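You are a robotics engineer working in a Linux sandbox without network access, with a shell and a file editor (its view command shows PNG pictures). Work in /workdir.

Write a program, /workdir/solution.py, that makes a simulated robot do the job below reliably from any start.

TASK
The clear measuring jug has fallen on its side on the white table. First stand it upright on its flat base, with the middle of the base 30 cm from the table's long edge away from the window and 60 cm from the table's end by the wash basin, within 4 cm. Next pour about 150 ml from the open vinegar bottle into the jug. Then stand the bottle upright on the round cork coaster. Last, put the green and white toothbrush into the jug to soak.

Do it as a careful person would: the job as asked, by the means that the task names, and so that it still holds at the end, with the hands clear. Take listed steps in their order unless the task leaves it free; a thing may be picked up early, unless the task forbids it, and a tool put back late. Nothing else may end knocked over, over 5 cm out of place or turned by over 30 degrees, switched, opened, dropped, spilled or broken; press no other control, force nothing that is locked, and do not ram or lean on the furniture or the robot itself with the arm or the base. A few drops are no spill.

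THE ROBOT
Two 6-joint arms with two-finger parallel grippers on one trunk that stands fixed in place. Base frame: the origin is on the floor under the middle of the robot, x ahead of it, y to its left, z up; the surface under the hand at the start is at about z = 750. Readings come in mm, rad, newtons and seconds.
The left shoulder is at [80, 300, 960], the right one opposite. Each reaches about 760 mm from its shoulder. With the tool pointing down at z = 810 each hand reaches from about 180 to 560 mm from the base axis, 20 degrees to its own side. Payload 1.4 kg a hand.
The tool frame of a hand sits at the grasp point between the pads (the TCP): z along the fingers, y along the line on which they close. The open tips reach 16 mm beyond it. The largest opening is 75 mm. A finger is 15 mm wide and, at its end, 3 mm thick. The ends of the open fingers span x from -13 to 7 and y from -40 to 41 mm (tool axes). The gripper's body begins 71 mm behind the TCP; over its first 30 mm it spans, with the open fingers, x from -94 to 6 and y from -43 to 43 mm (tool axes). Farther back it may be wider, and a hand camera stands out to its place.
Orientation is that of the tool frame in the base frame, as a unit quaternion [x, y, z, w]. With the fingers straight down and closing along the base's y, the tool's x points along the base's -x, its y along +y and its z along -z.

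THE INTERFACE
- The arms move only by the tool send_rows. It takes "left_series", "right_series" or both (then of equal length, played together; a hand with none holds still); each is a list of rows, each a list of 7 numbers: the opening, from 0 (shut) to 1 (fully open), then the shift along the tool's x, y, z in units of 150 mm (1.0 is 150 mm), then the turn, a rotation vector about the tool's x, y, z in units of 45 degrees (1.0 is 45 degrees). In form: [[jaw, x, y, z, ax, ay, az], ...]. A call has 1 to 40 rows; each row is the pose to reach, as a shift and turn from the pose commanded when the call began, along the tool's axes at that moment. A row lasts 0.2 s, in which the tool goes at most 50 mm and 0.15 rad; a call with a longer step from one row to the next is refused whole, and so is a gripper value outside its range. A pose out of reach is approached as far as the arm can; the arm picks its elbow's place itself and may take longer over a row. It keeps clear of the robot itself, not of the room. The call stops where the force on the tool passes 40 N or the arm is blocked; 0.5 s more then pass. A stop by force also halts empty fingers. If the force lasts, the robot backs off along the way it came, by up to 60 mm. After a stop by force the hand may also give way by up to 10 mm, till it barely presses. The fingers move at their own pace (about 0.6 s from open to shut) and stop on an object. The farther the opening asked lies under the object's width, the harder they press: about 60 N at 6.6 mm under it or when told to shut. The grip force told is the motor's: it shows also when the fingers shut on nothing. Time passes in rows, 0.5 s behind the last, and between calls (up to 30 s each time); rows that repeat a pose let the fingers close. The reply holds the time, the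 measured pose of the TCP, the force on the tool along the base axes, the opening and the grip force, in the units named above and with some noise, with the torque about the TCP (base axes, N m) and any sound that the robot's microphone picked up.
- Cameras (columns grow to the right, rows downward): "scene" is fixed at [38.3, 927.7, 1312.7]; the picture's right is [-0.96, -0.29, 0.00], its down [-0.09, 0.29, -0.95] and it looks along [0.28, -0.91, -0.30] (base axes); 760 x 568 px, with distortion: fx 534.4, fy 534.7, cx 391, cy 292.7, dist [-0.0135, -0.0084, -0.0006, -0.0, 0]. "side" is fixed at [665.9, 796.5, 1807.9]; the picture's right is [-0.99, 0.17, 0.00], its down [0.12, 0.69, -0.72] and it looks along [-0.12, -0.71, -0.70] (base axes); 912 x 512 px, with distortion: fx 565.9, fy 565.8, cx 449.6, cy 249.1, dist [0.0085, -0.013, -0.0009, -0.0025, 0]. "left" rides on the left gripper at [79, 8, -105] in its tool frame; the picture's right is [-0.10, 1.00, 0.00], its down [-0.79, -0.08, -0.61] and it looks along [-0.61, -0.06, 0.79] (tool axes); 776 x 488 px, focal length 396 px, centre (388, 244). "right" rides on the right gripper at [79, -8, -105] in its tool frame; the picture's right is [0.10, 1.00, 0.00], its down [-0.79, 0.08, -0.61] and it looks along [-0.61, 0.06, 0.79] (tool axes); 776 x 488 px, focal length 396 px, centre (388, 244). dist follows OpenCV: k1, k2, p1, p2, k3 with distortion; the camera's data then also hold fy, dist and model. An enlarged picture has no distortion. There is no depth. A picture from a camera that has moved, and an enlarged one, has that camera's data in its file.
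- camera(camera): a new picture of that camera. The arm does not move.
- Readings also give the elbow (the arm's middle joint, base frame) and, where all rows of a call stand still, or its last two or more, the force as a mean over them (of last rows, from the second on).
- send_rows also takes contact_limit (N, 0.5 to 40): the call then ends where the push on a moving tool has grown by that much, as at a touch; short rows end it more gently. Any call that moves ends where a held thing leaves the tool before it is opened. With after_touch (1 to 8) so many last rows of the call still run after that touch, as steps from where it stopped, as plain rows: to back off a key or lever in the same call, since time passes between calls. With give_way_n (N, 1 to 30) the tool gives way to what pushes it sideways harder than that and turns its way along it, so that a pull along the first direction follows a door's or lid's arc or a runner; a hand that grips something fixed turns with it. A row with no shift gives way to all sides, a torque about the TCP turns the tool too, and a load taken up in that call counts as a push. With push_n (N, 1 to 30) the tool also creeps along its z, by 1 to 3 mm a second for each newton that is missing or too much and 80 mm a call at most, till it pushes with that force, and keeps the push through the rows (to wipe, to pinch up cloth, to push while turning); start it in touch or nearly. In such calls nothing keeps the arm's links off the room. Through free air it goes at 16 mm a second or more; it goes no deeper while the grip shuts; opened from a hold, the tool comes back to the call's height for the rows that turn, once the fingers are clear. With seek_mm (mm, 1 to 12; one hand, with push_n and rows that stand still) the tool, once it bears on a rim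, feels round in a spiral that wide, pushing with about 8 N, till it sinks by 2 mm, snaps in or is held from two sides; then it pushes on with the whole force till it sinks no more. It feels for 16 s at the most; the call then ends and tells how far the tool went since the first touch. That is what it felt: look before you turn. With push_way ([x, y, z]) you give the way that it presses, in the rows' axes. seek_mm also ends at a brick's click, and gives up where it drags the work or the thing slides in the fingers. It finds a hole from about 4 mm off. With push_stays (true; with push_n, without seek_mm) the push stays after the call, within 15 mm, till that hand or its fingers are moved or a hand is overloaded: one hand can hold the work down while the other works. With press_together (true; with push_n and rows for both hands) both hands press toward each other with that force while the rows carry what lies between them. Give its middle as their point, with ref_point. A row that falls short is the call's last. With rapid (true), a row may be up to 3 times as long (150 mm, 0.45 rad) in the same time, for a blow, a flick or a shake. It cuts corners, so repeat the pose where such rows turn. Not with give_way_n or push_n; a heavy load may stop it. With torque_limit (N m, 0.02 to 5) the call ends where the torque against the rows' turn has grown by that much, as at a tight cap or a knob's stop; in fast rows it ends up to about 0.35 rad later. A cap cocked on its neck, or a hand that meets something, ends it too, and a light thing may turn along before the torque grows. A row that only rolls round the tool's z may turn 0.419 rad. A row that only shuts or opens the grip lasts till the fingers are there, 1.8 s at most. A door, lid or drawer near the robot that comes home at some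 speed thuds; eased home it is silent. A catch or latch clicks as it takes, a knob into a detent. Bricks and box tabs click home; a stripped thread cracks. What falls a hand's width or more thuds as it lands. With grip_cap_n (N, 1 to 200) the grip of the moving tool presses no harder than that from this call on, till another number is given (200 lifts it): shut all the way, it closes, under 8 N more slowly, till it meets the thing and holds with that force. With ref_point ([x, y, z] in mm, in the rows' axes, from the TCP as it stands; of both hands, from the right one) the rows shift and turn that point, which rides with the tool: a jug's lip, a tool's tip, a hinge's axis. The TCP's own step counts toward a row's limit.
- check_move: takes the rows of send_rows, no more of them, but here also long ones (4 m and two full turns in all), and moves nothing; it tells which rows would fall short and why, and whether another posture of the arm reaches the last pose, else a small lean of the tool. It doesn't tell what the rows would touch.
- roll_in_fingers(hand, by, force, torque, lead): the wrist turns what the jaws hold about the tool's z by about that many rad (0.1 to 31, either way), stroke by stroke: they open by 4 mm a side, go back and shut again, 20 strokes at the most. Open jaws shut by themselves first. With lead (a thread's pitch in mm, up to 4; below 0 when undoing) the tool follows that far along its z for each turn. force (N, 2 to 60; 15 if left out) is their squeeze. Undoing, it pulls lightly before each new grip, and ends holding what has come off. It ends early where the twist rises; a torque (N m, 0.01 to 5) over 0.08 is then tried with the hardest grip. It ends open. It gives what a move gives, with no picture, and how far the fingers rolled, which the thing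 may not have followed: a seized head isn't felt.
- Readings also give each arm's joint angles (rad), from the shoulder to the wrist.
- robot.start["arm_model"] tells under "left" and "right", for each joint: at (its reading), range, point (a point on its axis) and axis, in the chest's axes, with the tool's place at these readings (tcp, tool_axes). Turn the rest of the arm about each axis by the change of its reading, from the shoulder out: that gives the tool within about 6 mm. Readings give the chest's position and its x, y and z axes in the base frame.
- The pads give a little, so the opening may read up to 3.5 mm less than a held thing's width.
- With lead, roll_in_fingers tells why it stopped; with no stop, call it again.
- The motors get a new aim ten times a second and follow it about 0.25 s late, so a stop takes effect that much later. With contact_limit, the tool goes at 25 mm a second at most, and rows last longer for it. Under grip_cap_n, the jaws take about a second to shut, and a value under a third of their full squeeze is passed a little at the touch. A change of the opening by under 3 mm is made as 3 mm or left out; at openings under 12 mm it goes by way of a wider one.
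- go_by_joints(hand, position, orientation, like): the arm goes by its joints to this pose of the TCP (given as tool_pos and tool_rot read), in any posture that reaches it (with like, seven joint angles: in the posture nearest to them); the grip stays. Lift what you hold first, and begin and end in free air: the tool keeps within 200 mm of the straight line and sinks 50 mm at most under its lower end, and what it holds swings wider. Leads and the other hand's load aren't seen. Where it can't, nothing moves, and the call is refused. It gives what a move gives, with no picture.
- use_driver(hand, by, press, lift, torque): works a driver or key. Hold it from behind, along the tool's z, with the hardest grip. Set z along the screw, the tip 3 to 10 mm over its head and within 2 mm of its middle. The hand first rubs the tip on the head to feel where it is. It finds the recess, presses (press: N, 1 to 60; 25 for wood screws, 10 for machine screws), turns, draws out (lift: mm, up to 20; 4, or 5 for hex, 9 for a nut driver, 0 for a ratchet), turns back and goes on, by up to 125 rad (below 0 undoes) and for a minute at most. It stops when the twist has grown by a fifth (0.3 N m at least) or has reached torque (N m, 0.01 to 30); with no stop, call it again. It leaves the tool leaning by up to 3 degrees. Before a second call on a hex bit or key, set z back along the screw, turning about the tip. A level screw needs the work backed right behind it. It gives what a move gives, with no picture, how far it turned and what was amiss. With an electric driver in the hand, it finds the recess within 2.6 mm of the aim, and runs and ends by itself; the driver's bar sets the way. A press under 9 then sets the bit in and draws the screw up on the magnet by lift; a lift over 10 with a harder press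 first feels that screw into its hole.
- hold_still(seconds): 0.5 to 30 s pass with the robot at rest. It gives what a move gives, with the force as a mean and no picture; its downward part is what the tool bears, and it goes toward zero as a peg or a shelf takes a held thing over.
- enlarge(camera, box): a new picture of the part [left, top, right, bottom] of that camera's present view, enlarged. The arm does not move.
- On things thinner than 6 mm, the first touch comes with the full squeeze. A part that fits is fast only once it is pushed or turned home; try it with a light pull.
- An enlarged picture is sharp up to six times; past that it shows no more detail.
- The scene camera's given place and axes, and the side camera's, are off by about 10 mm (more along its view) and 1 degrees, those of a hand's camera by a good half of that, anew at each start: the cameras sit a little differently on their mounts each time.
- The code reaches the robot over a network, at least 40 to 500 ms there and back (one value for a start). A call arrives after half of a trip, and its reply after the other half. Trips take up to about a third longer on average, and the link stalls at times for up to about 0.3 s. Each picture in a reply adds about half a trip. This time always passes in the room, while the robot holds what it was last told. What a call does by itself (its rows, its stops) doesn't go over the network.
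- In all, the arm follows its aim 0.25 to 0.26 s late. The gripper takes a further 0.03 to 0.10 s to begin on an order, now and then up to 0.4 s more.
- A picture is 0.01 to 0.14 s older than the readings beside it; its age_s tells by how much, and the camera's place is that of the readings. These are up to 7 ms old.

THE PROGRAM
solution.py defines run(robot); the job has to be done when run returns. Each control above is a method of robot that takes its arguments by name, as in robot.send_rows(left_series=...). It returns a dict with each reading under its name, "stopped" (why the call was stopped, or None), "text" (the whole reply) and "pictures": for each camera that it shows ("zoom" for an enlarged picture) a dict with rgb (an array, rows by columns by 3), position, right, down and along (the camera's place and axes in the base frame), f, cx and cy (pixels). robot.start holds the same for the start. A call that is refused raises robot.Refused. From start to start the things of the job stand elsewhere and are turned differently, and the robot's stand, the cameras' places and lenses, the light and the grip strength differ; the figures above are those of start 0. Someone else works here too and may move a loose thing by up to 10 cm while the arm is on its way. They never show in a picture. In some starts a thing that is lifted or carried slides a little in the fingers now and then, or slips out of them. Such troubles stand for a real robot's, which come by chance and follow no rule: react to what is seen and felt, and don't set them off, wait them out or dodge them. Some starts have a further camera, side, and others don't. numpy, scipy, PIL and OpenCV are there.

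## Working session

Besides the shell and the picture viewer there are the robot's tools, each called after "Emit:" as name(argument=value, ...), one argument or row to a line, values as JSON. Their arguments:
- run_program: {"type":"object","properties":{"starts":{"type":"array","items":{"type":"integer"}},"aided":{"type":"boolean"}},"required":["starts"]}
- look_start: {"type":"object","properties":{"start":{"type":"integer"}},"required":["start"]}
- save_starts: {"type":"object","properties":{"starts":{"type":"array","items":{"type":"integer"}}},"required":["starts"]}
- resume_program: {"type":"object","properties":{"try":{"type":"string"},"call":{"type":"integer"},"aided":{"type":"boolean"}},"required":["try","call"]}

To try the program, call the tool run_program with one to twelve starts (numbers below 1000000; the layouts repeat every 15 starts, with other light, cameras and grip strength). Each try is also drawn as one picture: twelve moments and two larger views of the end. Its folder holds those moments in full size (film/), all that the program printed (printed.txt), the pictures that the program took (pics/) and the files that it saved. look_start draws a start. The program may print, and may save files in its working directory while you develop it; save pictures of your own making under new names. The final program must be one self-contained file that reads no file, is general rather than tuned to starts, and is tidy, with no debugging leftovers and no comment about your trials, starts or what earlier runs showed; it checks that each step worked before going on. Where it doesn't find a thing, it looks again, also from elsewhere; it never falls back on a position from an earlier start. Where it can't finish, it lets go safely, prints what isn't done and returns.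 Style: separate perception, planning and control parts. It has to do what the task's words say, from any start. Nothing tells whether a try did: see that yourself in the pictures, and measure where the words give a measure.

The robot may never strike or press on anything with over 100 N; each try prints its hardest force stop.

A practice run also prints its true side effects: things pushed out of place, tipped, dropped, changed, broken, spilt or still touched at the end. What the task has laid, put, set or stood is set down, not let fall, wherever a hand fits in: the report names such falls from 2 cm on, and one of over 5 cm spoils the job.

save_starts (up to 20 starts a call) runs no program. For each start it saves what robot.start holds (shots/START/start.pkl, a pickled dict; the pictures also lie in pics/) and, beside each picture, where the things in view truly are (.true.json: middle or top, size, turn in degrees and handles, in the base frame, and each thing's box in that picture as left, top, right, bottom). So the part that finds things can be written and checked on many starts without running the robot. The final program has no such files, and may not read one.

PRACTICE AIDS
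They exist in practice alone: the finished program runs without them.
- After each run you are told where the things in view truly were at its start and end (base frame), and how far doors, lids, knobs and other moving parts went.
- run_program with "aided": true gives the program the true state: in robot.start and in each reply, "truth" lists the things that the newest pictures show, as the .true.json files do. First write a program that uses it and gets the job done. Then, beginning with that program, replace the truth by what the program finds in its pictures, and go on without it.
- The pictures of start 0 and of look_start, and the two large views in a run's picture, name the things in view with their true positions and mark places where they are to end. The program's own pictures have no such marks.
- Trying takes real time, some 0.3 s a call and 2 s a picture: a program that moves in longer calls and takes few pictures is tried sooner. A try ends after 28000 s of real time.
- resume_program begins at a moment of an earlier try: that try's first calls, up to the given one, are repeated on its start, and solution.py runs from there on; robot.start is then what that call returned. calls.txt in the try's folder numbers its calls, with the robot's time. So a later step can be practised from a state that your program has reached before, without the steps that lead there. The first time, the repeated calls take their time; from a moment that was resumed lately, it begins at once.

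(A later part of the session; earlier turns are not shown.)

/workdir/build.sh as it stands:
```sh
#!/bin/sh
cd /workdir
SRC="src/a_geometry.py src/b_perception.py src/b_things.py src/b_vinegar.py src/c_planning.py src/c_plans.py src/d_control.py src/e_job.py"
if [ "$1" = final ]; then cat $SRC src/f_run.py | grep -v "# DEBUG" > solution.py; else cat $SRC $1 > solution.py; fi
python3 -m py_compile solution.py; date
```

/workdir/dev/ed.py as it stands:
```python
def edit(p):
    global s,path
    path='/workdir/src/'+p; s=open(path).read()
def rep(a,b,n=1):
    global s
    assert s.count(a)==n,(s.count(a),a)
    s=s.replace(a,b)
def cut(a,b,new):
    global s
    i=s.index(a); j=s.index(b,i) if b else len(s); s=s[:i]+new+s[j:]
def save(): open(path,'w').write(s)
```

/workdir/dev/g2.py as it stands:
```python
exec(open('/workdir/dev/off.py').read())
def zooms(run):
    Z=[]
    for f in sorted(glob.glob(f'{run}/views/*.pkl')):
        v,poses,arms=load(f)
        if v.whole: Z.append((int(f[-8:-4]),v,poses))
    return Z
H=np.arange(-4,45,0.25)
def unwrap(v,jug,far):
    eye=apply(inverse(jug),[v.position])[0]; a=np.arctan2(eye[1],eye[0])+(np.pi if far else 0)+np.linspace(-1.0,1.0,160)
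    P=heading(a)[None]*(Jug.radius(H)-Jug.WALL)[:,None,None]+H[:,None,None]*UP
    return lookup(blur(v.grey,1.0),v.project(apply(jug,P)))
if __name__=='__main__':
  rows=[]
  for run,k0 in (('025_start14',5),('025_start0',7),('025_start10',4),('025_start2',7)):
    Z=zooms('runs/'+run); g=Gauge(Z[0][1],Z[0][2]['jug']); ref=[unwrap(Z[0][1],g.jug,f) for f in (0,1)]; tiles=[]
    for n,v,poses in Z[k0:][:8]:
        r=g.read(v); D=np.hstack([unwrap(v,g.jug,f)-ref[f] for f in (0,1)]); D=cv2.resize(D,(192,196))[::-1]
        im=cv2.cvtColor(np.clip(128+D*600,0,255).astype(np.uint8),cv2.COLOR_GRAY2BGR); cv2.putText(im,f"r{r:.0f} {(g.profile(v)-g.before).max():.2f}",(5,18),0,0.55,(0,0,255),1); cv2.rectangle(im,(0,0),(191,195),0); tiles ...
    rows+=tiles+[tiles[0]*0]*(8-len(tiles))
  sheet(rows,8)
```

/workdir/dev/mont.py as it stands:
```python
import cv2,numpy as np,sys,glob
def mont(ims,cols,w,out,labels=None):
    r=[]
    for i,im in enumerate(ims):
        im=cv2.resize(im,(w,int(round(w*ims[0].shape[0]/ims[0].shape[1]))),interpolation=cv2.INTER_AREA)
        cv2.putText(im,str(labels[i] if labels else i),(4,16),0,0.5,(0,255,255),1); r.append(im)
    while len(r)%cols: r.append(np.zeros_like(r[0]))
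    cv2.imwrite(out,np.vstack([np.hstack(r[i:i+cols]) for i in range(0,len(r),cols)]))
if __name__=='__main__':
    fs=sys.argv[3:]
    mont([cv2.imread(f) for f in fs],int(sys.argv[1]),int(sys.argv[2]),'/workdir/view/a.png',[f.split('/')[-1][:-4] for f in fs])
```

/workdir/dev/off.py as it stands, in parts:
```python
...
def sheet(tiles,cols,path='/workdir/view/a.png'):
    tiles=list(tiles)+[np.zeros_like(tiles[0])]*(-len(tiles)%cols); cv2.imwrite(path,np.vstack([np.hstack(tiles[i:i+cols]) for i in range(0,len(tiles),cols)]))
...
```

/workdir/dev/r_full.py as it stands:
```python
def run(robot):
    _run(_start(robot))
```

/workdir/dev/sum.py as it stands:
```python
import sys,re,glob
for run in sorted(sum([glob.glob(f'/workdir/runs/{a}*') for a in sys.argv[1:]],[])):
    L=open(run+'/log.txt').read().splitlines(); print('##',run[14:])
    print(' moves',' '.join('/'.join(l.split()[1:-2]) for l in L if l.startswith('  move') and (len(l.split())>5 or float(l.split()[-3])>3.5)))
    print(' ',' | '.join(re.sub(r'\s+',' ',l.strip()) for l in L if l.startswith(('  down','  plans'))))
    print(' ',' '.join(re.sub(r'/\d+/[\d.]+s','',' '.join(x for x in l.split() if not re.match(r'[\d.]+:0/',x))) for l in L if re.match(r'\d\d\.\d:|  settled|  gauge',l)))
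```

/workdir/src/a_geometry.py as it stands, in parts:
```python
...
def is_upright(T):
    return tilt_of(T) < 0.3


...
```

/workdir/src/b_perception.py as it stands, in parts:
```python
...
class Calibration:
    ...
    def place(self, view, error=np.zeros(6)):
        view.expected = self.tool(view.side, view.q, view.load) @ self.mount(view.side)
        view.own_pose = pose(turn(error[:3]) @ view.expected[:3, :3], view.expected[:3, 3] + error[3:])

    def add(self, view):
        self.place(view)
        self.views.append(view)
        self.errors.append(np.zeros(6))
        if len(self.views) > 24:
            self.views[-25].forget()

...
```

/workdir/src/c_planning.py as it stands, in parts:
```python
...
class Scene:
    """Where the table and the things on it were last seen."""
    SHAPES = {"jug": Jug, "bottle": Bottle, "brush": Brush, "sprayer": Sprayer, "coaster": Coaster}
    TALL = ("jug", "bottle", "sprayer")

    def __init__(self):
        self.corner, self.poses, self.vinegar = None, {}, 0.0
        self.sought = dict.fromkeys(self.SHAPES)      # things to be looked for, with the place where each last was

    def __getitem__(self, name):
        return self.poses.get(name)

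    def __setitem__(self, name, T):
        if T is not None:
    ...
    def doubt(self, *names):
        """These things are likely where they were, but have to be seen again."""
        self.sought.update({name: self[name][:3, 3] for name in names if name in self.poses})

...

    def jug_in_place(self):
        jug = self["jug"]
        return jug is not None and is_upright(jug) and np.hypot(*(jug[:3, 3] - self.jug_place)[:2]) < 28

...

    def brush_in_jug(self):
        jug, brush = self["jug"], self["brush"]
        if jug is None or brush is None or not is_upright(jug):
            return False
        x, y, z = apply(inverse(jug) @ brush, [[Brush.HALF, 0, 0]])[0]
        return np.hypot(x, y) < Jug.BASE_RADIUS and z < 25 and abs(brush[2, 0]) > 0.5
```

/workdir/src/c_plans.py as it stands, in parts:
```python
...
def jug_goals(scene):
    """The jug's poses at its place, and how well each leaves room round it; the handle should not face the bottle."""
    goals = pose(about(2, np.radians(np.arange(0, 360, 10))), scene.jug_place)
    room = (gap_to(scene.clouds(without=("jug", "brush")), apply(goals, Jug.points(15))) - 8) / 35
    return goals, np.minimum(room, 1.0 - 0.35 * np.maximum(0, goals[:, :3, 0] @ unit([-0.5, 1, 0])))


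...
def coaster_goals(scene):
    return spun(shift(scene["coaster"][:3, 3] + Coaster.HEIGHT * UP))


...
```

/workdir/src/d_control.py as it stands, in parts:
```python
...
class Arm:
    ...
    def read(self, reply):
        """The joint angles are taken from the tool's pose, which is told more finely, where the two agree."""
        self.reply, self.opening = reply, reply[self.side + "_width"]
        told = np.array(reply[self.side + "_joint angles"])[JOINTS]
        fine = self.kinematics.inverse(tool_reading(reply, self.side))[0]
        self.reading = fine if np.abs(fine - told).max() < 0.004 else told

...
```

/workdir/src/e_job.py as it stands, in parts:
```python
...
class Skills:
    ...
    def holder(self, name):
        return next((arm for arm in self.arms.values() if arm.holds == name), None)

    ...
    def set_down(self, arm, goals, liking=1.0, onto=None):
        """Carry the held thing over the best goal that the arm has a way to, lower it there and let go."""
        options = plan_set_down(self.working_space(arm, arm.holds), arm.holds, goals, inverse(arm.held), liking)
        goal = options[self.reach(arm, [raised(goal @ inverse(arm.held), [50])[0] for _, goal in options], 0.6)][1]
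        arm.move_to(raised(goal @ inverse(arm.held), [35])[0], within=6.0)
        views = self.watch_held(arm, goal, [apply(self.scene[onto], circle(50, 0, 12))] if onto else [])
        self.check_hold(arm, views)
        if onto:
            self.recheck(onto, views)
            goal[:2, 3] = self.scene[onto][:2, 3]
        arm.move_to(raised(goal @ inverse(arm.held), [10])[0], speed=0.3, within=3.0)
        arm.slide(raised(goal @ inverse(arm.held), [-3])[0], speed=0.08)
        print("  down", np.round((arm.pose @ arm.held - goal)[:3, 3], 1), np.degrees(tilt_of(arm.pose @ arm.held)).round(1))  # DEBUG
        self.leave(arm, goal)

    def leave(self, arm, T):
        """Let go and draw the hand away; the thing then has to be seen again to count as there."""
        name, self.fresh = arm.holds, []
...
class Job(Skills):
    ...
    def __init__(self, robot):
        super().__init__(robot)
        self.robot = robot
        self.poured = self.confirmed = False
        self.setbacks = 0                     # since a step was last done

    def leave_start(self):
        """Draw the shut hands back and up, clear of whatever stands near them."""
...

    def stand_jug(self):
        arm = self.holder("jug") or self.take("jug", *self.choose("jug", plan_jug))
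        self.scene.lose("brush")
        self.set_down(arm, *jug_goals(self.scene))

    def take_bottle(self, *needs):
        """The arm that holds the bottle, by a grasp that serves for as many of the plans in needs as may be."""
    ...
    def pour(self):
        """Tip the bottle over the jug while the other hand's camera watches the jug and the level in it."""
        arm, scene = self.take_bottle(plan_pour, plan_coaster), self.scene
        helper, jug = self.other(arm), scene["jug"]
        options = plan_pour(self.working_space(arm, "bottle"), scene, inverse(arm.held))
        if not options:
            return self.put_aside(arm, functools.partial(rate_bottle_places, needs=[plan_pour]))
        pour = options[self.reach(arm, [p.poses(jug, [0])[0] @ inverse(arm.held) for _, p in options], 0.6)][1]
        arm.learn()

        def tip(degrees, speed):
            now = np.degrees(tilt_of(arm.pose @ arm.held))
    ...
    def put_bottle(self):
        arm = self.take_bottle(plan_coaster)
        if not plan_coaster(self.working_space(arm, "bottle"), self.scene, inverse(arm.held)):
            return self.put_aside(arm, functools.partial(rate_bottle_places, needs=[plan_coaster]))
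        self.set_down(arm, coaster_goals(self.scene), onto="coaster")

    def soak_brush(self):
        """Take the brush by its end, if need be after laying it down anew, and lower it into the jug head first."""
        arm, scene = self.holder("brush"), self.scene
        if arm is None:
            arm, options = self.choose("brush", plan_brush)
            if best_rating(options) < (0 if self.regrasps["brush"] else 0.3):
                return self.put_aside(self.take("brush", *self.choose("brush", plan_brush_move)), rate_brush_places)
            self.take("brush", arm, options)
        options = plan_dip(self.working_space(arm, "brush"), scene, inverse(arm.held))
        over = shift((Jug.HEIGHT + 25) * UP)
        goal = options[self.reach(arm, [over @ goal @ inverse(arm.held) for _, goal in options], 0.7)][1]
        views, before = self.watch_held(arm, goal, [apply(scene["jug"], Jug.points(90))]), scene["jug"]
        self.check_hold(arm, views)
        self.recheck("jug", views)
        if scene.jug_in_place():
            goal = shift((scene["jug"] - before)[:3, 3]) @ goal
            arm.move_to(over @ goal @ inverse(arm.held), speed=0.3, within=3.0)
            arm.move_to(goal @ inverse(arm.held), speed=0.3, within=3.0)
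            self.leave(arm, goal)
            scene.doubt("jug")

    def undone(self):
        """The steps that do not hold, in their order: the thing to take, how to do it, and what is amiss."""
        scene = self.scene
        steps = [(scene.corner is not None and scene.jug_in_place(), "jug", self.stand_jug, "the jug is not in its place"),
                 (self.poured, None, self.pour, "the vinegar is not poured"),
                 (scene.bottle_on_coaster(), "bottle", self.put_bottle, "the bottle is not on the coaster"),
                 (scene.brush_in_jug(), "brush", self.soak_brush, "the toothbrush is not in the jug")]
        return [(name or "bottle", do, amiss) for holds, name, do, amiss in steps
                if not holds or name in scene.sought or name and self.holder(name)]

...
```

```bash
cd /workdir && cp -r src dev/src_bak5 && cat > /tmp/p.py <<'EOF'
exec(open('/workdir/dev/ed.py').read())
edit('c_planning.py')
rep('''    TALL = ("jug", "bottle", "sprayer")
''','''    TALL = ("jug", "bottle", "sprayer")
    TOLERANCES = {"jug": (22.0, 33.0), "bottle": (16.0, 28.0)}       # for their places: at first, and once accepted
''')
rep('''      # things to be looked for, with the place where each last was
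''','''      # things to be looked for, with the place where each last was
        self.accepted = set()                         # things that are not to be set anew for a few mm
''')
cut('''    def jug_in_place(self):''','''    def brush_in_jug(self):''','''    def stands_at(self, name, place):
        T, tolerance = self[name], self.TOLERANCES[name][name in self.accepted]
        return T is not None and is_upright(T) and np.hypot(*(T[:3, 3] - place)[:2]) < tolerance

    def jug_in_place(self):
        return self.corner is not None and self.stands_at("jug", self.jug_place)

    def bottle_on_coaster(self):
        return self["coaster"] is not None and self.stands_at("bottle", self["coaster"][:3, 3])

''')
save()
edit('e_job.py')
rep('''            goal[:2, 3] = self.scene[onto][:2, 3]
''','''            goal[:2, 3] = (goal[:2, 3] + self.scene[onto][:2, 3]) / 2       # one flat view is no surer than the earlier ones
''')
rep('''        self.leave(arm, goal)

    def leave(''','''        self.leave(arm, goal)
        self.scene.doubt(onto)

    def leave(''')
rep('''        self.setbacks = 0                     # since a step was last done
''','''        self.setbacks = 0                     # since a step was last done
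        self.placings = collections.Counter()
''')
rep('''    def stand_jug(self):
''','''    def place(self, arm, *goals, **options):
        """Set the held thing down at its place; by the third time it need not be quite so near."""
        name = arm.holds
        self.set_down(arm, *goals, **options)
        self.placings[name] += 1
        if self.placings[name] > 2:
            self.scene.accepted.add(name)

    def stand_jug(self):
''')
rep('''        self.set_down(arm, *jug_goals(self.scene))''','''        self.place(arm, *jug_goals(self.scene))''')
rep('''        self.set_down(arm, coaster_goals(self.scene), onto="coaster")''','''        self.place(arm, coaster_goals(self.scene), onto="coaster")''')
rep('''        arm, scene = self.take_bottle(plan_pour, plan_coaster), self.scene
''','''        self.scene.accepted.add("jug")
        arm, scene = self.take_bottle(plan_pour, plan_coaster), self.scene
''')
rep('''        arm, scene = self.holder("brush"), self.scene
''','''        arm, scene = self.holder("brush"), self.scene
        scene.accepted.add("bottle")
''')
rep('''(scene.corner is not None and scene.jug_in_place(), "jug"''','''(scene.jug_in_place(), "jug"''')
save()
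EOF
python3 /tmp/p.py && ./build.sh "dev/harness.py dev/r_full.py"; grep -n "cp_\|_load" dev/r_*.py | head
```

```text
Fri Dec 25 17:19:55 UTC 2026
```

Emit:
run_program(
  starts=[31,32,33,38,44],
  aided=true,
)

```text
start 31: the program ran to its end; ended at 570 s after 239 calls; force stops 0; side effects: none; picture: runs/029_start31/film.png
truly, at the start (base frame, mm): measuring jug middle [466.0, -180.0, 803.0], turned -88.0 degrees; white table top [770.0, -140.0, 750.0], turned -90.0 degrees; vinegar bottle middle [405.0, 126.0, 866.0], turned 117.0 degrees; coaster middle [455.0, 314.0, 753.0], turned -161.0 degrees; old toothbrush middle [394.0, -237.0, 758.0], turned -99.0 degrees; lid middle [414.0, 220.0, 759.0], turned -90.0 degrees; spray bottle trigger middle [565.0, -408.0, 975.0], turned to -0.0 degrees (shut 0.0, open 20.0); spray bottle middle [600.0, -420.0, 885.0], turned -20.0 degrees; dry dropping middle [661.0, 278.0, 752.0], turned -35.0 degrees; bar of soap middle [699.0, -120.0, 765.0], turned -90.0 degrees; blue cold water paddle middle [800.0, 298.0, 950.0], turned to -0.0 degrees (shut 0.0, open 20.0); red hot water paddle middle [804.0, 401.0, 950.0], turned to -0.0 degrees (shut 0.0, open 20.0)
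truly, at the end (base frame, mm): measuring jug middle [569.0, -5.0, 822.0], turned -31.0 degrees; white table top [770.0, -140.0, 750.0], turned -90.0 degrees; vinegar bottle middle [457.0, 312.0, 872.0], turned 147.0 degrees; coaster middle [459.0, 315.0, 753.0], turned -161.0 degrees; old toothbrush middle [560.0, 12.0, 837.0], turned -120.0 degrees; spray bottle trigger middle [565.0, -408.0, 975.0], turned to -0.0 degrees (shut 0.0, open 20.0)
truly, parts that move: spray bottle trigger turns from 0 (shut) to 20 (open) degrees: -0 at the start, -0 to -0 on the way, -0 at the end; blue cold water paddle turns from 0 (shut) to 20 (open) degrees: -0 at the start, -0 to -0 on the way, -0 at the end; red hot water paddle turns from 0 (shut) to 20 (open) degrees: -0 at the start, -0 to -0 on the way, -0 at the end
Trouble: the brush is no longer where it was
The jug holds about 151 ml.

start 32: the program ran to its end; ended at 800 s after 331 calls; force stops 0; side effects: none; picture: runs/029_start32/film.png
truly, at the start (base frame, mm): measuring jug middle [423.0, -133.0, 798.0], turned -81.0 degrees; white table top [720.0, -90.0, 750.0], turned -90.0 degrees; vinegar bottle middle [527.0, 193.0, 866.0], turned 83.0 degrees; coaster middle [482.0, 493.0, 753.0], turned -82.0 degrees; old toothbrush middle [288.0, -209.0, 758.0], turned -63.0 degrees; lid middle [330.0, 323.0, 759.0], turned -90.0 degrees; spray bottle trigger middle [480.0, -305.0, 975.0], turned to -0.0 degrees (shut 0.0, open 20.0); spray bottle middle [515.0, -317.0, 885.0], turned -20.0 degrees; dry dropping middle [611.0, 328.0, 752.0], turned -35.0 degrees; blue cold water paddle middle [750.0, 348.0, 950.0], turned to -0.0 degrees (shut 0.0, open 20.0); red hot water paddle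 middle [754.0, 451.0, 950.0], turned to -0.0 degrees (shut 0.0, open 20.0); drip tray grille middle [782.0, 402.0, 778.0], turned -92.0 degrees; drip tray middle [782.0, 402.0, 768.0], turned -92.0 degrees; bar of soap middle [649.0, -70.0, 765.0], turned -90.0 degrees
truly, at the end (base frame, mm): measuring jug middle [518.0, 50.0, 822.0], turned 12.0 degrees; white table top [720.0, -90.0, 750.0], turned -90.0 degrees; vinegar bottle middle [485.0, 493.0, 872.0], turned 133.0 degrees; coaster middle [484.0, 494.0, 753.0], turned -82.0 degrees; old toothbrush middle [505.0, 57.0, 838.0], turned -99.0 degrees; spray bottle trigger middle [480.0, -305.0, 975.0], turned to -0.0 degrees (shut 0.0, open 20.0); spray bottle middle [515.0, -317.0, 885.0], turned -20.0 degrees; lid middle [330.0, 323.0, 759.0], turned -90.0 degrees
truly, parts that move: spray bottle trigger turns from 0 (shut) to 20 (open) degrees: -0 at the start, -0 to -0 on the way, -0 at the end; blue cold water paddle turns from 0 (shut) to 20 (open) degrees: -0 at the start, -0 to -0 on the way, -0 at the end; red hot water paddle turns from 0 (shut) to 20 (open) degrees: -0 at the start, -0 to -0 on the way, -0 at the end
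Trouble: the jug is no longer where it was
Not done: the amount of vinegar is off
The jug holds about 32 ml.

start 33: the program ran to its end; ended at 655 s after 236 calls; force stops 0; side effects: none; picture: runs/029_start33/film.png
truly, at the start (base frame, mm): measuring jug middle [375.0, -128.0, 798.0], turned -82.0 degrees; white table top [670.0, -90.0, 750.0], turned -90.0 degrees; vinegar bottle middle [310.0, 162.0, 866.0], turned 109.0 degrees; coaster middle [460.0, 278.0, 753.0], turned 171.0 degrees; old toothbrush middle [382.0, -175.0, 758.0], turned 6.0 degrees; spray bottle trigger middle [430.0, -309.0, 975.0], turned to -0.0 degrees (shut 0.0, open 20.0); spray bottle middle [465.0, -321.0, 885.0], turned -20.0 degrees; lid middle [280.0, 319.0, 759.0], turned -90.0 degrees; dry dropping middle [561.0, 328.0, 752.0], turned -35.0 degrees; bar of soap middle [599.0, -70.0, 765.0], turned -90.0 degrees; blue cold water paddle middle [700.0, 348.0, 950.0], turned to -0.0 degrees (shut 0.0, open 20.0); red hot water paddle middle [704.0, 451.0, 950.0], turned to -0.0 degrees (shut 0.0, open 20.0); drip tray grille middle [732.0, 402.0, 778.0], turned -92.0 degrees; drip tray middle [732.0, 402.0, 768.0], turned -92.0 degrees; dry dropping middle [727.0, 470.0, 1135.0], turned -39.0 degrees
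truly, at the end (base frame, mm): measuring jug middle [465.0, 37.0, 822.0], turned -50.0 degrees; vinegar bottle middle [461.0, 280.0, 872.0], turned 129.0 degrees; coaster middle [461.0, 278.0, 753.0], turned 171.0 degrees; old toothbrush middle [460.0, 57.0, 838.0], turned -121.0 degrees; spray bottle trigger middle [430.0, -309.0, 975.0], turned to -0.0 degrees (shut 0.0, open 20.0); spray bottle middle [465.0, -321.0, 885.0], turned -20.0 degrees; dry dropping middle [727.0, 470.0, 1135.0], turned -39.0 degrees; lid middle [280.0, 319.0, 759.0], turned -90.0 degrees
truly, parts that move: spray bottle trigger turns from 0 (shut) to 20 (open) degrees: -0 at the start, -0 to -0 on the way, -0 at the end; blue cold water paddle turns from 0 (shut) to 20 (open) degrees: -0 at the start, -0 to -0 on the way, -0 at the end; red hot water paddle turns from 0 (shut) to 20 (open) degrees: -0 at the start, -0 to -0 on the way, -0 at the end
Trouble: the brush is no longer where it was
The jug holds about 152 ml.

start 38: the program ran to its end; ended at 621 s after 235 calls; force stops 0; side effects: none; picture: runs/029_start38/film.png
truly, at the start (base frame, mm): measuring jug middle [411.0, -191.0, 801.0], turned -98.0 degrees; white table top [720.0, -190.0, 750.0], turned -90.0 degrees; vinegar bottle middle [337.0, 113.0, 866.0], turned -39.0 degrees; coaster middle [455.0, 444.0, 753.0], turned 118.0 degrees; old toothbrush middle [397.0, -234.0, 758.0], turned -11.0 degrees; spray bottle trigger middle [481.0, -366.0, 975.0], turned to -0.0 degrees (shut 0.0, open 20.0); lid middle [330.0, 260.0, 759.0], turned -90.0 degrees; spray bottle middle [515.0, -379.0, 885.0], turned -21.0 degrees; dry dropping middle [611.0, 228.0, 752.0], turned -35.0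 degrees; bar of soap middle [649.0, -170.0, 765.0], turned -90.0 degrees; blue cold water paddle middle [750.0, 248.0, 950.0], turned to -0.0 degrees (shut 0.0, open 20.0); red hot water paddle middle [754.0, 351.0, 950.0], turned to -0.0 degrees (shut 0.0, open 20.0); drip tray grille middle [782.0, 302.0, 778.0], turned -92.0 degrees; drip tray middle [782.0, 302.0, 768.0], turned -92.0 degrees
truly, at the end (base frame, mm): measuring jug middle [514.0, -48.0, 822.0], turned 17.0 degrees; white table top [720.0, -190.0, 750.0], turned -90.0 degrees; vinegar bottle middle [463.0, 433.0, 872.0], turned 90.0 degrees; coaster middle [464.0, 447.0, 753.0], turned 117.0 degrees; old toothbrush middle [509.0, -59.0, 838.0], turned 122.0 degrees; spray bottle trigger middle [481.0, -366.0, 975.0], turned to -0.0 degrees (shut 0.0, open 20.0); spray bottle middle [515.0, -379.0, 885.0], turned -21.0 degrees; lid middle [330.0, 260.0, 759.0], turned -90.0 degrees
truly, parts that move: spray bottle trigger turns from 0 (shut) to 20 (open) degrees: -0 at the start, -0 to -0 on the way, -0 at the end; blue cold water paddle turns from 0 (shut) to 20 (open) degrees: -0 at the start, -0 to -0 on the way, -0 at the end; red hot water paddle turns from 0 (shut) to 20 (open) degrees: -0 at the start, -0 to -0 on the way, -0 at the end
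The jug holds about 161 ml.

start 44: the program ran to its end; ended at 530 s after 229 calls; force stops 0; side effects: none; picture: runs/029_start44/film.png
truly, at the start (base frame, mm): measuring jug middle [423.0, -133.0, 798.0], turned -81.0 degrees; white table top [720.0, -90.0, 750.0], turned -90.0 degrees; vinegar bottle middle [467.0, 200.0, 866.0], turned -47.0 degrees; coaster middle [432.0, 462.0, 753.0], turned 87.0 degrees; old toothbrush middle [304.0, 5.0, 758.0], turned -125.0 degrees; spray bottle middle [515.0, -235.0, 885.0], turned -20.0 degrees; spray bottle trigger middle [480.0, -223.0, 975.0], turned to -0.0 degrees (shut 0.0, open 20.0); lid middle [330.0, 404.0, 759.0], turned -90.0 degrees; dry dropping middle [611.0, 328.0, 752.0], turned -35.0 degrees; blue cold water paddle middle [750.0, 348.0, 950.0], turned to -0.0 degrees (shut 0.0, open 20.0); bar of soap middle [649.0, -70.0, 765.0], turned -90.0 degrees; red hot water paddle middle [754.0, 451.0, 950.0], turned to -0.0 degrees (shut 0.0, open 20.0); drip tray grille middle [782.0, 402.0, 778.0], turned -92.0 degrees; drip tray middle [782.0, 402.0, 768.0], turned -92.0 degrees; dispenser plug middle [670.0, -625.0, 930.0], turned 180.0 degrees
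truly, at the end (base frame, mm): measuring jug middle [513.0, 56.0, 822.0], turned 18.0 degrees; white table top [720.0, -90.0, 750.0], turned -90.0 degrees; vinegar bottle middle [439.0, 458.0, 872.0], turned -8.0 degrees; coaster middle [435.0, 463.0, 753.0], turned 87.0 degrees; old toothbrush middle [497.0, 61.0, 838.0], turned -87.0 degrees; spray bottle trigger middle [480.0, -223.0, 975.0], turned to -0.0 degrees (shut 0.0, open 20.0); spray bottle middle [515.0, -235.0, 885.0], turned -20.0 degrees
truly, parts that move: spray bottle trigger turns from 0 (shut) to 20 (open) degrees: -0 at the start, -0 to -0 on the way, -0 at the end; blue cold water paddle turns from 0 (shut) to 20 (open) degrees: -0 at the start, -0 to -0 on the way, -0 at the end; red hot water paddle turns from 0 (shut) to 20 (open) degrees: -0 at the start, -0 to -0 on the way, -0 at the end
The jug holds about 145 ml.
```

```bash
cd /workdir && cat runs/029_start32/log.txt | cut -c1-900 | grep -v "^  move" ; python3 dev/sum.py 029
```

```text
  found jug [ 484. -104.  800.] 15 0.35
  found bottle [516. 196. 750.] 15 0.49
  found coaster [469. 497. 750.] 15 0.54
  found sprayer [ 511. -316.  750.] 15 False
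  found brush [ 283. -210.  755.] 15 0.66
== stand_jug: call 56, t 109, cpu 51, mem 387
  plans jug [1.3, -1.0]
  recheck jug [-0.8  1.7  0. ] 0.5 0.6
  recheck jug [0.5 0.1 0. ] 0.5 0.55
  hold jug False [ 1.  2. -0.] [ 1.  0. -0.] 0.41 5.5
  hold jug True [-3.  1. -1.] [ 2. -0.  1.] 0.43 5.5
  down [ 3.  -0.9  0.5] 0.9
  found jug [496.  52. 750.] 2 0.38
== pour: call 93, t 218, cpu 68, mem 387
  plans bottle [1.3, -1.0]
  recheck bottle [-4.1 -1.9 -0.5] 0.55 0.71
  recheck bottle [-0.4 -1.1 -1.1] 0.5 0.72
  hold bottle False [2. 0. 0.] [ 0.  3. -2.] 0.68 64.2
  recheck jug [6.5 7.5 0. ] 0.08 1.0
Trouble: the jug is no longer where it was
  hold bottle False [-3.  1.  2.] [ 0.  2. -1.] 0.63 64.2
  found jug [416.  35. 750.] 2 0.29
  hold bottle True [-2.  0.  0.] [-0. -0.  0.] 0.64 64.2
  down [ 2.7 -0.4  1. ] 0.3
  found bottle [522. 200. 749.] 2 0.3
== stand_jug: call 148, t 364, cpu 102, mem 387
  plans jug [1.3, 1.3]
  recheck jug [ 3.  -1.9  0. ] 0.39 0.6
  recheck jug [ 2.7 -0.5  0. ] 0.4 0.56
  hold jug False [-2. -1.  1.] [-4. -1. -4.] 0.55 5.7
  hold jug True [ 0.  1. -5.] [-3. -2. -4.] 0.48 5.7
  down [ 1.9 -1.2  0.8] 0.4
  found jug [493.  51. 750.] 2 0.35
== pour: call 184, t 441, cpu 119, mem 387
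  plans bottle [1.3, -1.0]
  recheck bottle [-3.  -0.2 -0.5] 0.58 0.71
  recheck bottle [-1.1 -1.5 -0.1] 0.59 0.72
  hold bottle False [-1. -0.  1.] [ 1.  3. -1.] 0.69 64.5
  recheck jug [4.  2.2 0. ] 0.41 0.87
  recheck jug [0.5 0.4 0. ] 0.4 0.82
  hold bottle True [-1.  4. -4.] [-0.  1.  2.] 0.59 64.5
  gauge 0.48 1.75
71.0:0/28/3.5s 74.0:0/40/3.3s 77.0:0/45/3.3s 79.0:0/39/3.1s 81.0:0/37/3.1s 83.0:0/36/3.1s 85.0:0/36/3.0s 87.0:0/37/3.0s 89.0:42/36/3.1s 90.0:36/26/2.9s 91.3:35/25/3.1s 92.7:35/26/2.9s 94.1:34/25/3.0s 95.5:33/27/2.8s 96.8:33/24/3.2s 98.2:33/26/2.9s 99.6:33/27/2.8s 100.9:33/25/3.1s 102.3:33/25/3.1s 
  settled 32 load 0.44
== put_bottle: call 249, t 586, cpu 143, mem 406
  hold bottle True [-0. -3.  7.] [ 1. -1. -2.] 0.49 64.2
  recheck coaster [-4.6 -4.6  0. ] 0.55 1.0
  down [ 2.1  1.7 -0.7] 0.7
  found bottle [471. 495. 755.] 2 0.34
  found coaster [466. 497. 750.] 2 0.26
  found brush [ 281. -208.  754.] 2 0.53
== soak_brush: call 283, t 676, cpu 160, mem 407
  plans brush [0.82, 1.23]
  recheck brush [-1.5  2.8  0. ] 0.83 0.53
  lead 0.134
  recheck brush [-0.  -1.5  0. ] 0.75 0.53
  lead 0.196
  hold brush False [-1. -1. -0.] [0. 2. 1.] 0.91 13.0
  hold brush True [-2. -1. -1.] [0. 0. 1.] 0.64 13.0
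  recheck jug [-4.9 -2.  -0. ] 0.51 1.0
  found jug [493.  51. 750.] 2 0.33
  found brush [492.  62. 835.] 2 0.26
  found jug [493.  51. 750.] 2 0.33
  found bottle [470. 495. 754.] 3 0.35
  found coaster [468. 496. 750.] 3 0.29
  found brush [499.  63. 836.] 2 0.14
== finish: call 329, t 788, cpu 191, mem 408
Not done: the amount of vinegar is off
The jug holds about 32 ml.
## 029_start31
 moves 4.0 3.2/5.2/1.9
  plans jug [1.3, -1.0] | down [ 2.4 -0.8 0.6] 0.6 | plans bottle [1.2, -1.0] | down [ 3.6 1.4 -0.4] 0.9 | plans brush [1.01, 1.3] | plans brush [1.02, 1.3]
  gauge 0.62 1.75 83.0:29 83.8:60 85.1:81 86.1:111 86.5:127 86.7:137 settled 151 load 0.70
## 029_start32
 moves 4.4 3.9 4.4 3.2/4.1/1.0
  plans jug [1.3, -1.0] | down [ 3. -0.9 0.5] 0.9 | plans bottle [1.3, -1.0] | down [ 2.7 -0.4 1. ] 0.3 | plans jug [1.3, 1.3] | down [ 1.9 -1.2 0.8] 0.4 | plans bottle [1.3, -1.0] | down [ 2.1 1.7 -0.7] 0.7 | plans brush [0.82, 1.23]
  gauge 0.48 1.75 89.0:42 90.0:36 91.3:35 92.7:35 94.1:34 95.5:33 96.8:33 98.2:33 99.6:33 100.9:33 102.3:33 settled 32 load 0.44
## 029_start33
 moves 4.5/4.8/1.9 3.9
  plans jug [1.03, -1.0] | down [ 2.4 0. -0.3] 0.5 | plans bottle [0.89, 0.29] | down [ 0.3 -0.9 2.6] 0.3 | plans brush [0.18, 0.26] | plans brush [0.65, 1.3] | plans brush [0.89, 0.26]
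  gauge 0.43 1.25 85.0:44 86.4:36 87.8:124 87.9:144 settled 152 load 0.61
## 029_start38
 moves 4.8 2.8/5.0/1.7 4.8/6.9/6.4/1.3
  plans jug [1.23, -1.0] | down [ 0.9 -1.1 -0.7] 0.5 | plans bottle [0.89, -1.0] | down [10.4 3.7 9. ] 2.7 | plans brush [-1.0, 0.65]
  gauge 0.51 2.0 87.0:12 88.2:26 89.8:84 90.9:123 91.1:134 91.3:145 settled 161 load 0.63
## 029_start44
 moves 5.6/3.6/3.8/6.2
  plans jug [1.3, -1.0] | down [ 2.1 -2.1 1.3] 0.4 | plans bottle [1.3, -1.0] | down [2.9 1.4 1.2] 1.1 | plans brush [0.67, 1.3]
  gauge 0.56 1.75 87.0:33 87.7:59 88.9:92 89.6:114 89.9:136 settled 145 load 0.65
```

View /workdir/runs/029_start32/film.png

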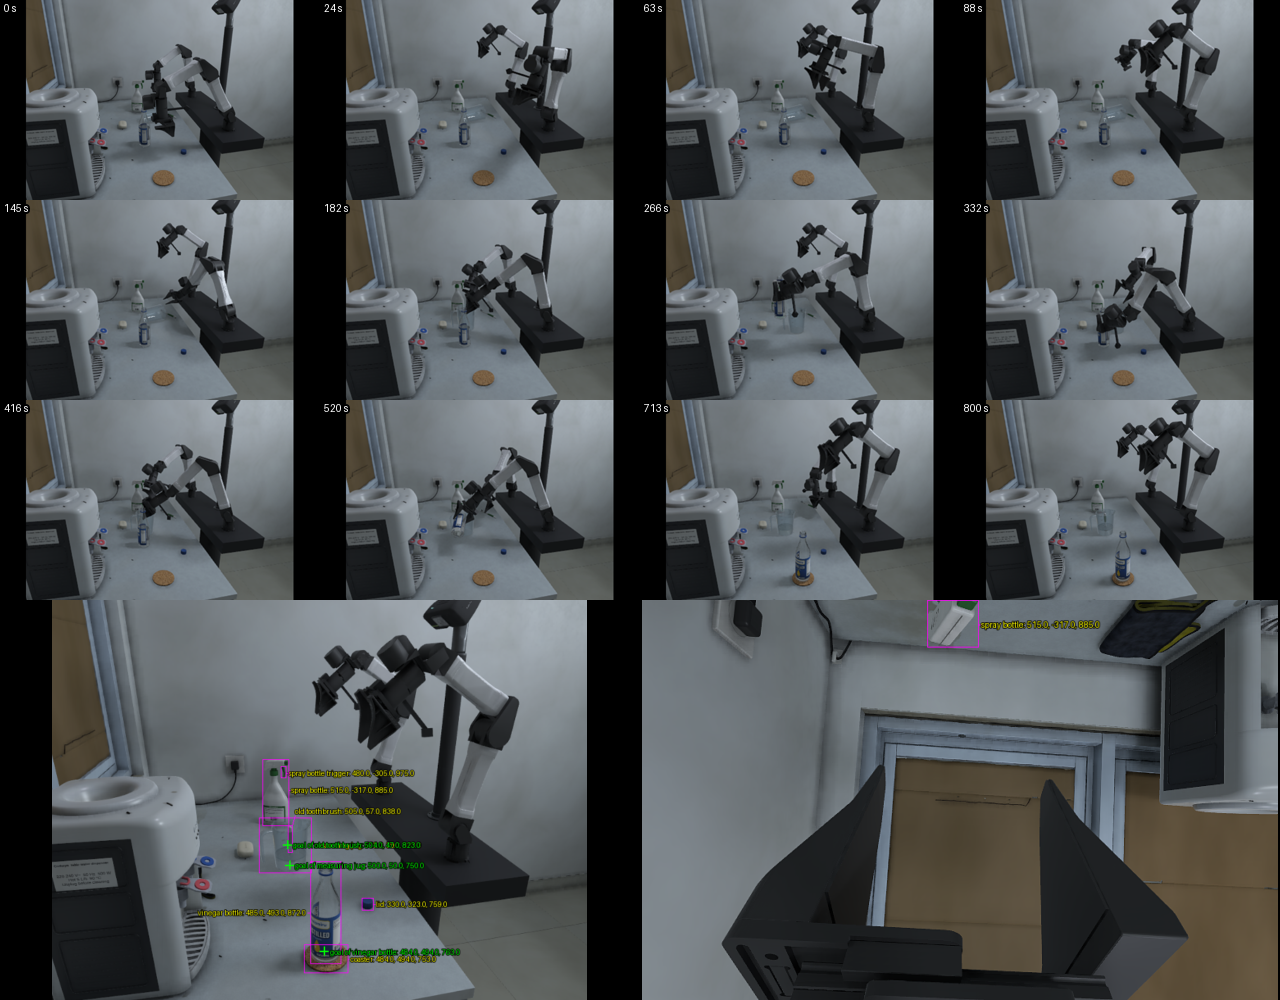

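```bash
cd /workdir && cat dev/g3.py; ls dev; ls runs/029_start32/views | tr '\n' ' '
```

```text
exec(open('/workdir/dev/g2.py').read().split('\nif __name__')[0])
tiles=[]
for run in sys.argv[1:]:
    Z=zooms('runs/'+run); g=Gauge(Z[0][1],Z[0][2]['jug']); P=[]; out=[]
    for n,v,poses in Z[1:]:
        r=g.read(v); P.append(g.profile); out.append(f"{r if r is not None else -1:.0f}({g.profile.max():.2f})")
    print(run,g.floor,' '.join(out))
    im=np.clip(np.array(P).T[::-1]*255,0,255).astype(np.uint8); tiles.append(cv2.applyColorMap(cv2.resize(im,(300,392),interpolation=cv2.INTER_NEAREST),cv2.COLORMAP_JET))
sheet(tiles,5)
b1.py
b2.py
ba0.py
ba1.py
ba2.py
ba3.py
cal1.py
cal2.py
e1.py
ed.py
ex1.py
ex2.py
ex3.py
ex4.py
ex_base.py
fitjug.py
fitshape.py
g1.py
g2.py
g3.py
h1.py
h10.py
h2.py
h3.py
h4.py
h5.py
h6.py
h7.py
h8.py
h9.py
harness.py
jugcams.pkl
kin.py
l1.py
l2.py
l3.py
l4.py
lay.py
ld.py
mont.py
o1.py
o2.py
o3.py
off.py
p1.py
p2.py
p3.py
p4.py
r1.py
r2.py
r_dry.py
r_full.py
s1.py
s2.py
s3.py
s4.py
s5.py
s6.py
s7.py
sim.py
simall.sh
src_bak1
src_bak2
src_bak3
src_bak4
src_bak5
sum.py
sv.py
t1.py
t2.py
t3.py
t4.py
t5.py
v1.py
x1.py
0011.pkl 0014.pkl 0017.pkl 0021.pkl 0024.pkl 0027.pkl 0030.pkl 0033.pkl 0037.pkl 0040.pkl 0043.pkl 0046.pkl 0049.pkl 0052.pkl 0055.pkl 0060.pkl 0063.pkl 0069.pkl 0076.pkl 0078.pkl 0089.pkl 0093.pkl 0097.pkl 0100.pkl 0106.pkl 0111.pkl 0113.pkl 0119.pkl 0123.pkl 0130.pkl 0132.pkl 0144.pkl 0148.pkl 0152.pkl 0155.pkl 0161.pkl 0167.pkl 0169.pkl 0180.pkl 0184.pkl 0188.pkl 0191.pkl 0197.pkl 0202.pkl 0205.pkl 0207.pkl 0209.pkl 0211.pkl 0213.pkl 0215.pkl 0217.pkl 0219.pkl 0221.pkl 0223.pkl 0225.pkl 0227.pkl 0229.pkl 0231.pkl 0233.pkl 0235.pkl 0237.pkl 0239.pkl 0241.pkl 0243.pkl 0245.pkl 0248.pkl 0256.pkl 0258.pkl 0270.pkl 0274.pkl 0279.pkl 0283.pkl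 0287.pkl 0290.pkl 0297.pkl 0302.pkl 0304.pkl 0317.pkl 0321.pkl 0325.pkl 0329.pkl 
```

```bash
cd /workdir && cat dev/g2.py; cat dev/ld.py | head -40; python3 dev/g3.py 029_start32 029_start33 029_start31 029_start38 029_start44
```

```text
exec(open('/workdir/dev/off.py').read())
def zooms(run):
    Z=[]
    for f in sorted(glob.glob(f'{run}/views/*.pkl')):
        v,poses,arms=load(f)
        if v.whole: Z.append((int(f[-8:-4]),v,poses))
    return Z
H=np.arange(-4,45,0.25)
def unwrap(v,jug,far):
    eye=apply(inverse(jug),[v.position])[0]; a=np.arctan2(eye[1],eye[0])+(np.pi if far else 0)+np.linspace(-1.0,1.0,160)
    P=heading(a)[None]*(Jug.radius(H)-Jug.WALL)[:,None,None]+H[:,None,None]*UP
    return lookup(blur(v.grey,1.0),v.project(apply(jug,P)))
if __name__=='__main__':
  rows=[]
  for run,k0 in (('025_start14',5),('025_start0',7),('025_start10',4),('025_start2',7)):
    Z=zooms('runs/'+run); g=Gauge(Z[0][1],Z[0][2]['jug']); ref=[unwrap(Z[0][1],g.jug,f) for f in (0,1)]; tiles=[]
    for n,v,poses in Z[k0:][:8]:
        r=g.read(v); D=np.hstack([unwrap(v,g.jug,f)-ref[f] for f in (0,1)]); D=cv2.resize(D,(192,196))[::-1]
        im=cv2.cvtColor(np.clip(128+D*600,0,255).astype(np.uint8),cv2.COLOR_GRAY2BGR); cv2.putText(im,f"r{r:.0f} {(g.profile(v)-g.before).max():.2f}",(5,18),0,0.55,(0,0,255),1); cv2.rectangle(im,(0,0),(191,195),0); tiles.append(im)
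    rows+=tiles+[tiles[0]*0]*(8-len(tiles))
  sheet(rows,8)
exec(open('/workdir/dev/cal1.py').read().split("if __name__")[0])
from mont import mont
import os
def loadcal(run):
    D,cal=load(run)
    if not os.path.exists(run+'/cal2.pkl'):
        if os.path.exists(run+'/cal.pkl'):
            cal.parameters,cal.errors,cal.matches=pickle.load(open(run+'/cal.pkl','rb'))
            for v,e in zip(cal.views,cal.errors): cal.place(v,e)
        else: cal.register((60,15))
        for s in SIDES:
            vs=[v for v in cal.views if v.side==s]
            cal.fingertips[s]=(vs[0],find_fingertips(vs))
        cal.solve()
        pickle.dump((cal.parameters,cal.errors,cal.matches),open(run+'/cal2.pkl','wb'))
    cal.parameters,cal.errors,cal.matches=pickle.load(open(run+'/cal2.pkl','rb'))
    for v,e in zip(cal.views,cal.errors):
        cal.place(v,e); v.mask[:]=1; v.cache={}
        for piece in hand_outlines(v.opening): v.hide(apply(inverse(cal.mount(v.side)),piece),0.015)
    return D,cal,layout(int(run.rstrip('/').split('start')[1])%15)
RUNS=['/workdir/runs/006_start4']+sorted(glob.glob('/workdir/runs/007_*'))
029_start32 1.75 0(0.11) 0(0.21) 0(0.18) 0(0.17) 0(0.13) 0(0.14) 0(0.16) 0(0.20) 42(0.77) 36(0.71) 35(0.78) 35(0.71) 34(0.74) 33(0.73) 33(0.79) 33(0.81) 33(0.79) 33(0.78) 33(0.78) 32(0.81)
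029_start33 1.25 0(0.12) 0(0.13) 0(0.17) 0(0.18) 0(0.20) 0(0.25) 44(0.81) 36(0.68) 124(0.78) 144(0.77) 152(0.95)
029_start31 1.75 0(0.10) 0(0.14) 0(0.12) 0(0.11) 0(0.14) 29(0.84) 60(0.82) 81(0.87) 111(0.85) 127(0.82) 137(0.86) 151(0.98)
029_start38 2.0 0(0.21) 0(0.07) 0(0.12) 0(0.16) 0(0.11) 0(0.14) 0(0.30) 12(0.73) 26(0.71) 84(0.71) 123(0.75) 134(0.69) 145(0.66) 161(0.78)
029_start44 1.75 0(0.14) 0(0.10) 0(0.11) 0(0.17) 0(0.13) 0(0.18) 0(0.36) 33(0.80) 59(0.91) 92(0.91) 114(0.88) 136(0.91) 145(0.95)
```

View /workdir/view/a.png

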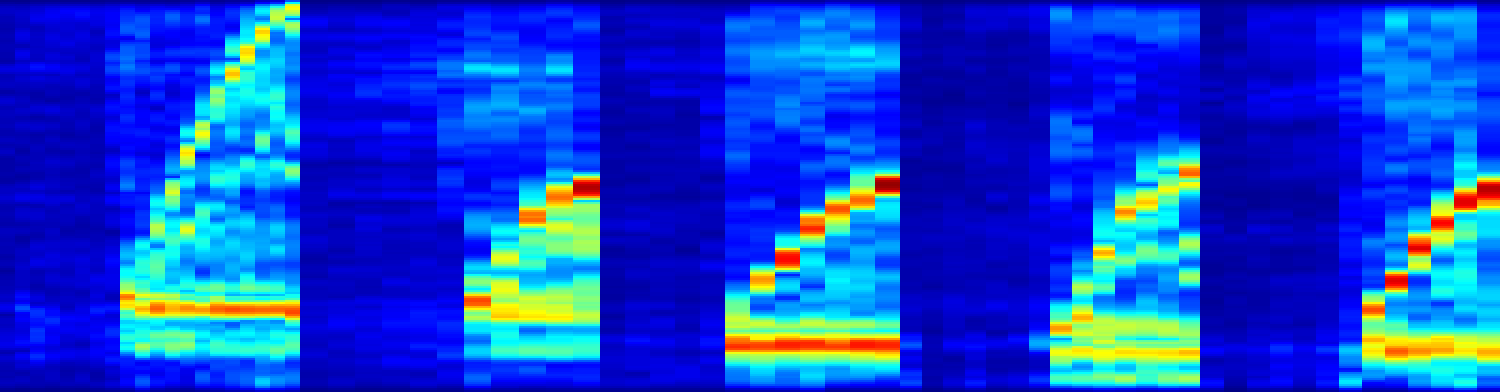

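```bash
cd /workdir && cat dev/off.py; cat > dev/g4.py <<'EOF'
exec(open('/workdir/dev/g2.py').read().split('\nif __name__')[0])
run=sys.argv[1]; Z=zooms('runs/'+run); tiles=[]
for k in map(int,sys.argv[2:]):
    n,v,_=Z[k]; im=cv2.cvtColor(v.rgb,cv2.COLOR_RGB2BGR).astype(np.float32); im=np.clip((im-np.percentile(im,3))/(np.percentile(im,99.5)-np.percentile(im,3))*255,0,255).astype(np.uint8)
    im=cv2.resize(im,(520,327),interpolation=cv2.INTER_AREA); cv2.putText(im,f"{k}",(5,18),0,0.6,(0,0,255),2); tiles.append(im)
sheet(tiles,3)
EOF
```

```text
import sys,json,glob,pickle,types,time; sys.path.insert(0,'/workdir/dev')
src=''.join(open(f).read() for f in sorted(glob.glob('/workdir/src/[a-e]_*.py')))
exec(compile(src,'sol','exec'),globals())
np.set_printoptions(precision=2,suppress=True,linewidth=200)
def layout(s):
    T={}
    for f in glob.glob(f'/workdir/shots/{s}/pics/*.true.json'):
        for t in json.load(open(f))['things']: T[t['name']]=t
    return T
def true_jug(t):
    c=np.array(t['centre'],float); h=np.array(t['handles'][0],float)-c
    tilt=np.radians(t['tilt']); yaw=np.radians(t['yaw'])
    if t['tilt']<20: return pose(about(2,yaw),c-14.5*heading(yaw)-72.5*UP)
    a=heading(yaw-np.pi/2)*np.sin(tilt)+UP*np.cos(tilt); x=unit(h-a*(h@a))
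    return pose(np.c_[x,np.cross(a,x),a],c-14.5*x-72.5*a)
def true_spray(t):
    b=lathe([0,130,200,235],[1,1,.35,.35],8) if 0 else None
    body=lathe([0,130,200,235],[45,45,16,16],6)*[1,.65,1]
    head=np.array(list(itertools.product(np.arange(-60,45,8),(-12,12),np.arange(200,272,8))))
    return apply(pose(about(2,np.radians(t['yaw'])),[t['centre'][0],t['centre'][1],750]),np.vstack([body+[8,0,0],head+[4,0,0]]))
def plot(x,ys,lo,hi,title='',size=(380,170),grid=10):
    im=np.full((size[1],size[0],3),255,np.uint8); X=lambda x_:(np.asarray(x_)-x[0])/(x[-1]-x[0])*(size[0]-1); Y=lambda y:(hi-np.asarray(y))/(hi-lo)*(size[1]-1)
    for g in np.arange(np.ceil(x[0]/grid)*grid,x[-1],grid): cv2.line(im,(int(X(g)),0),(int(X(g)),size[1]),(220,220,220))
    for g in (0,0.5): cv2.line(im,(0,int(Y(g))),(size[0],int(Y(g))),(220,220,220))
    for y,c in zip(ys,[(255,0,0),(0,0,255),(0,0,0),(0,160,0)]): cv2.polylines(im,[np.int32(np.c_[X(x),Y(y)])],False,c,1,cv2.LINE_AA)
    cv2.putText(im,title,(size[0]-200,16),0,0.5,(0,0,0)); cv2.rectangle(im,(0,0),(size[0]-1,size[1]-1),0); return im
def sheet(tiles,cols,path='/workdir/view/a.png'):
    tiles=list(tiles)+[np.zeros_like(tiles[0])]*(-len(tiles)%cols); cv2.imwrite(path,np.vstack([np.hstack(tiles[i:i+cols]) for i in range(0,len(tiles),cols)]))
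def load(path):
    u = pickle.Unpickler(open(path, "rb")); u.persistent_load = lambda k: None if k == "robot" else globals()[k]
    return u.load()
def draw(v,outline,T,im,col):
    _,px=edge_support(v,outline,T[None],0,14)
    for p in px[0]: cv2.circle(im,(int(round(p[0])),int(round(p[1]))),1,col,-1)
```

```bash
cd /workdir && python3 dev/g4.py 029_start32 0 9 10 11 12 13 15 17 20
```

```text
(no output)
```

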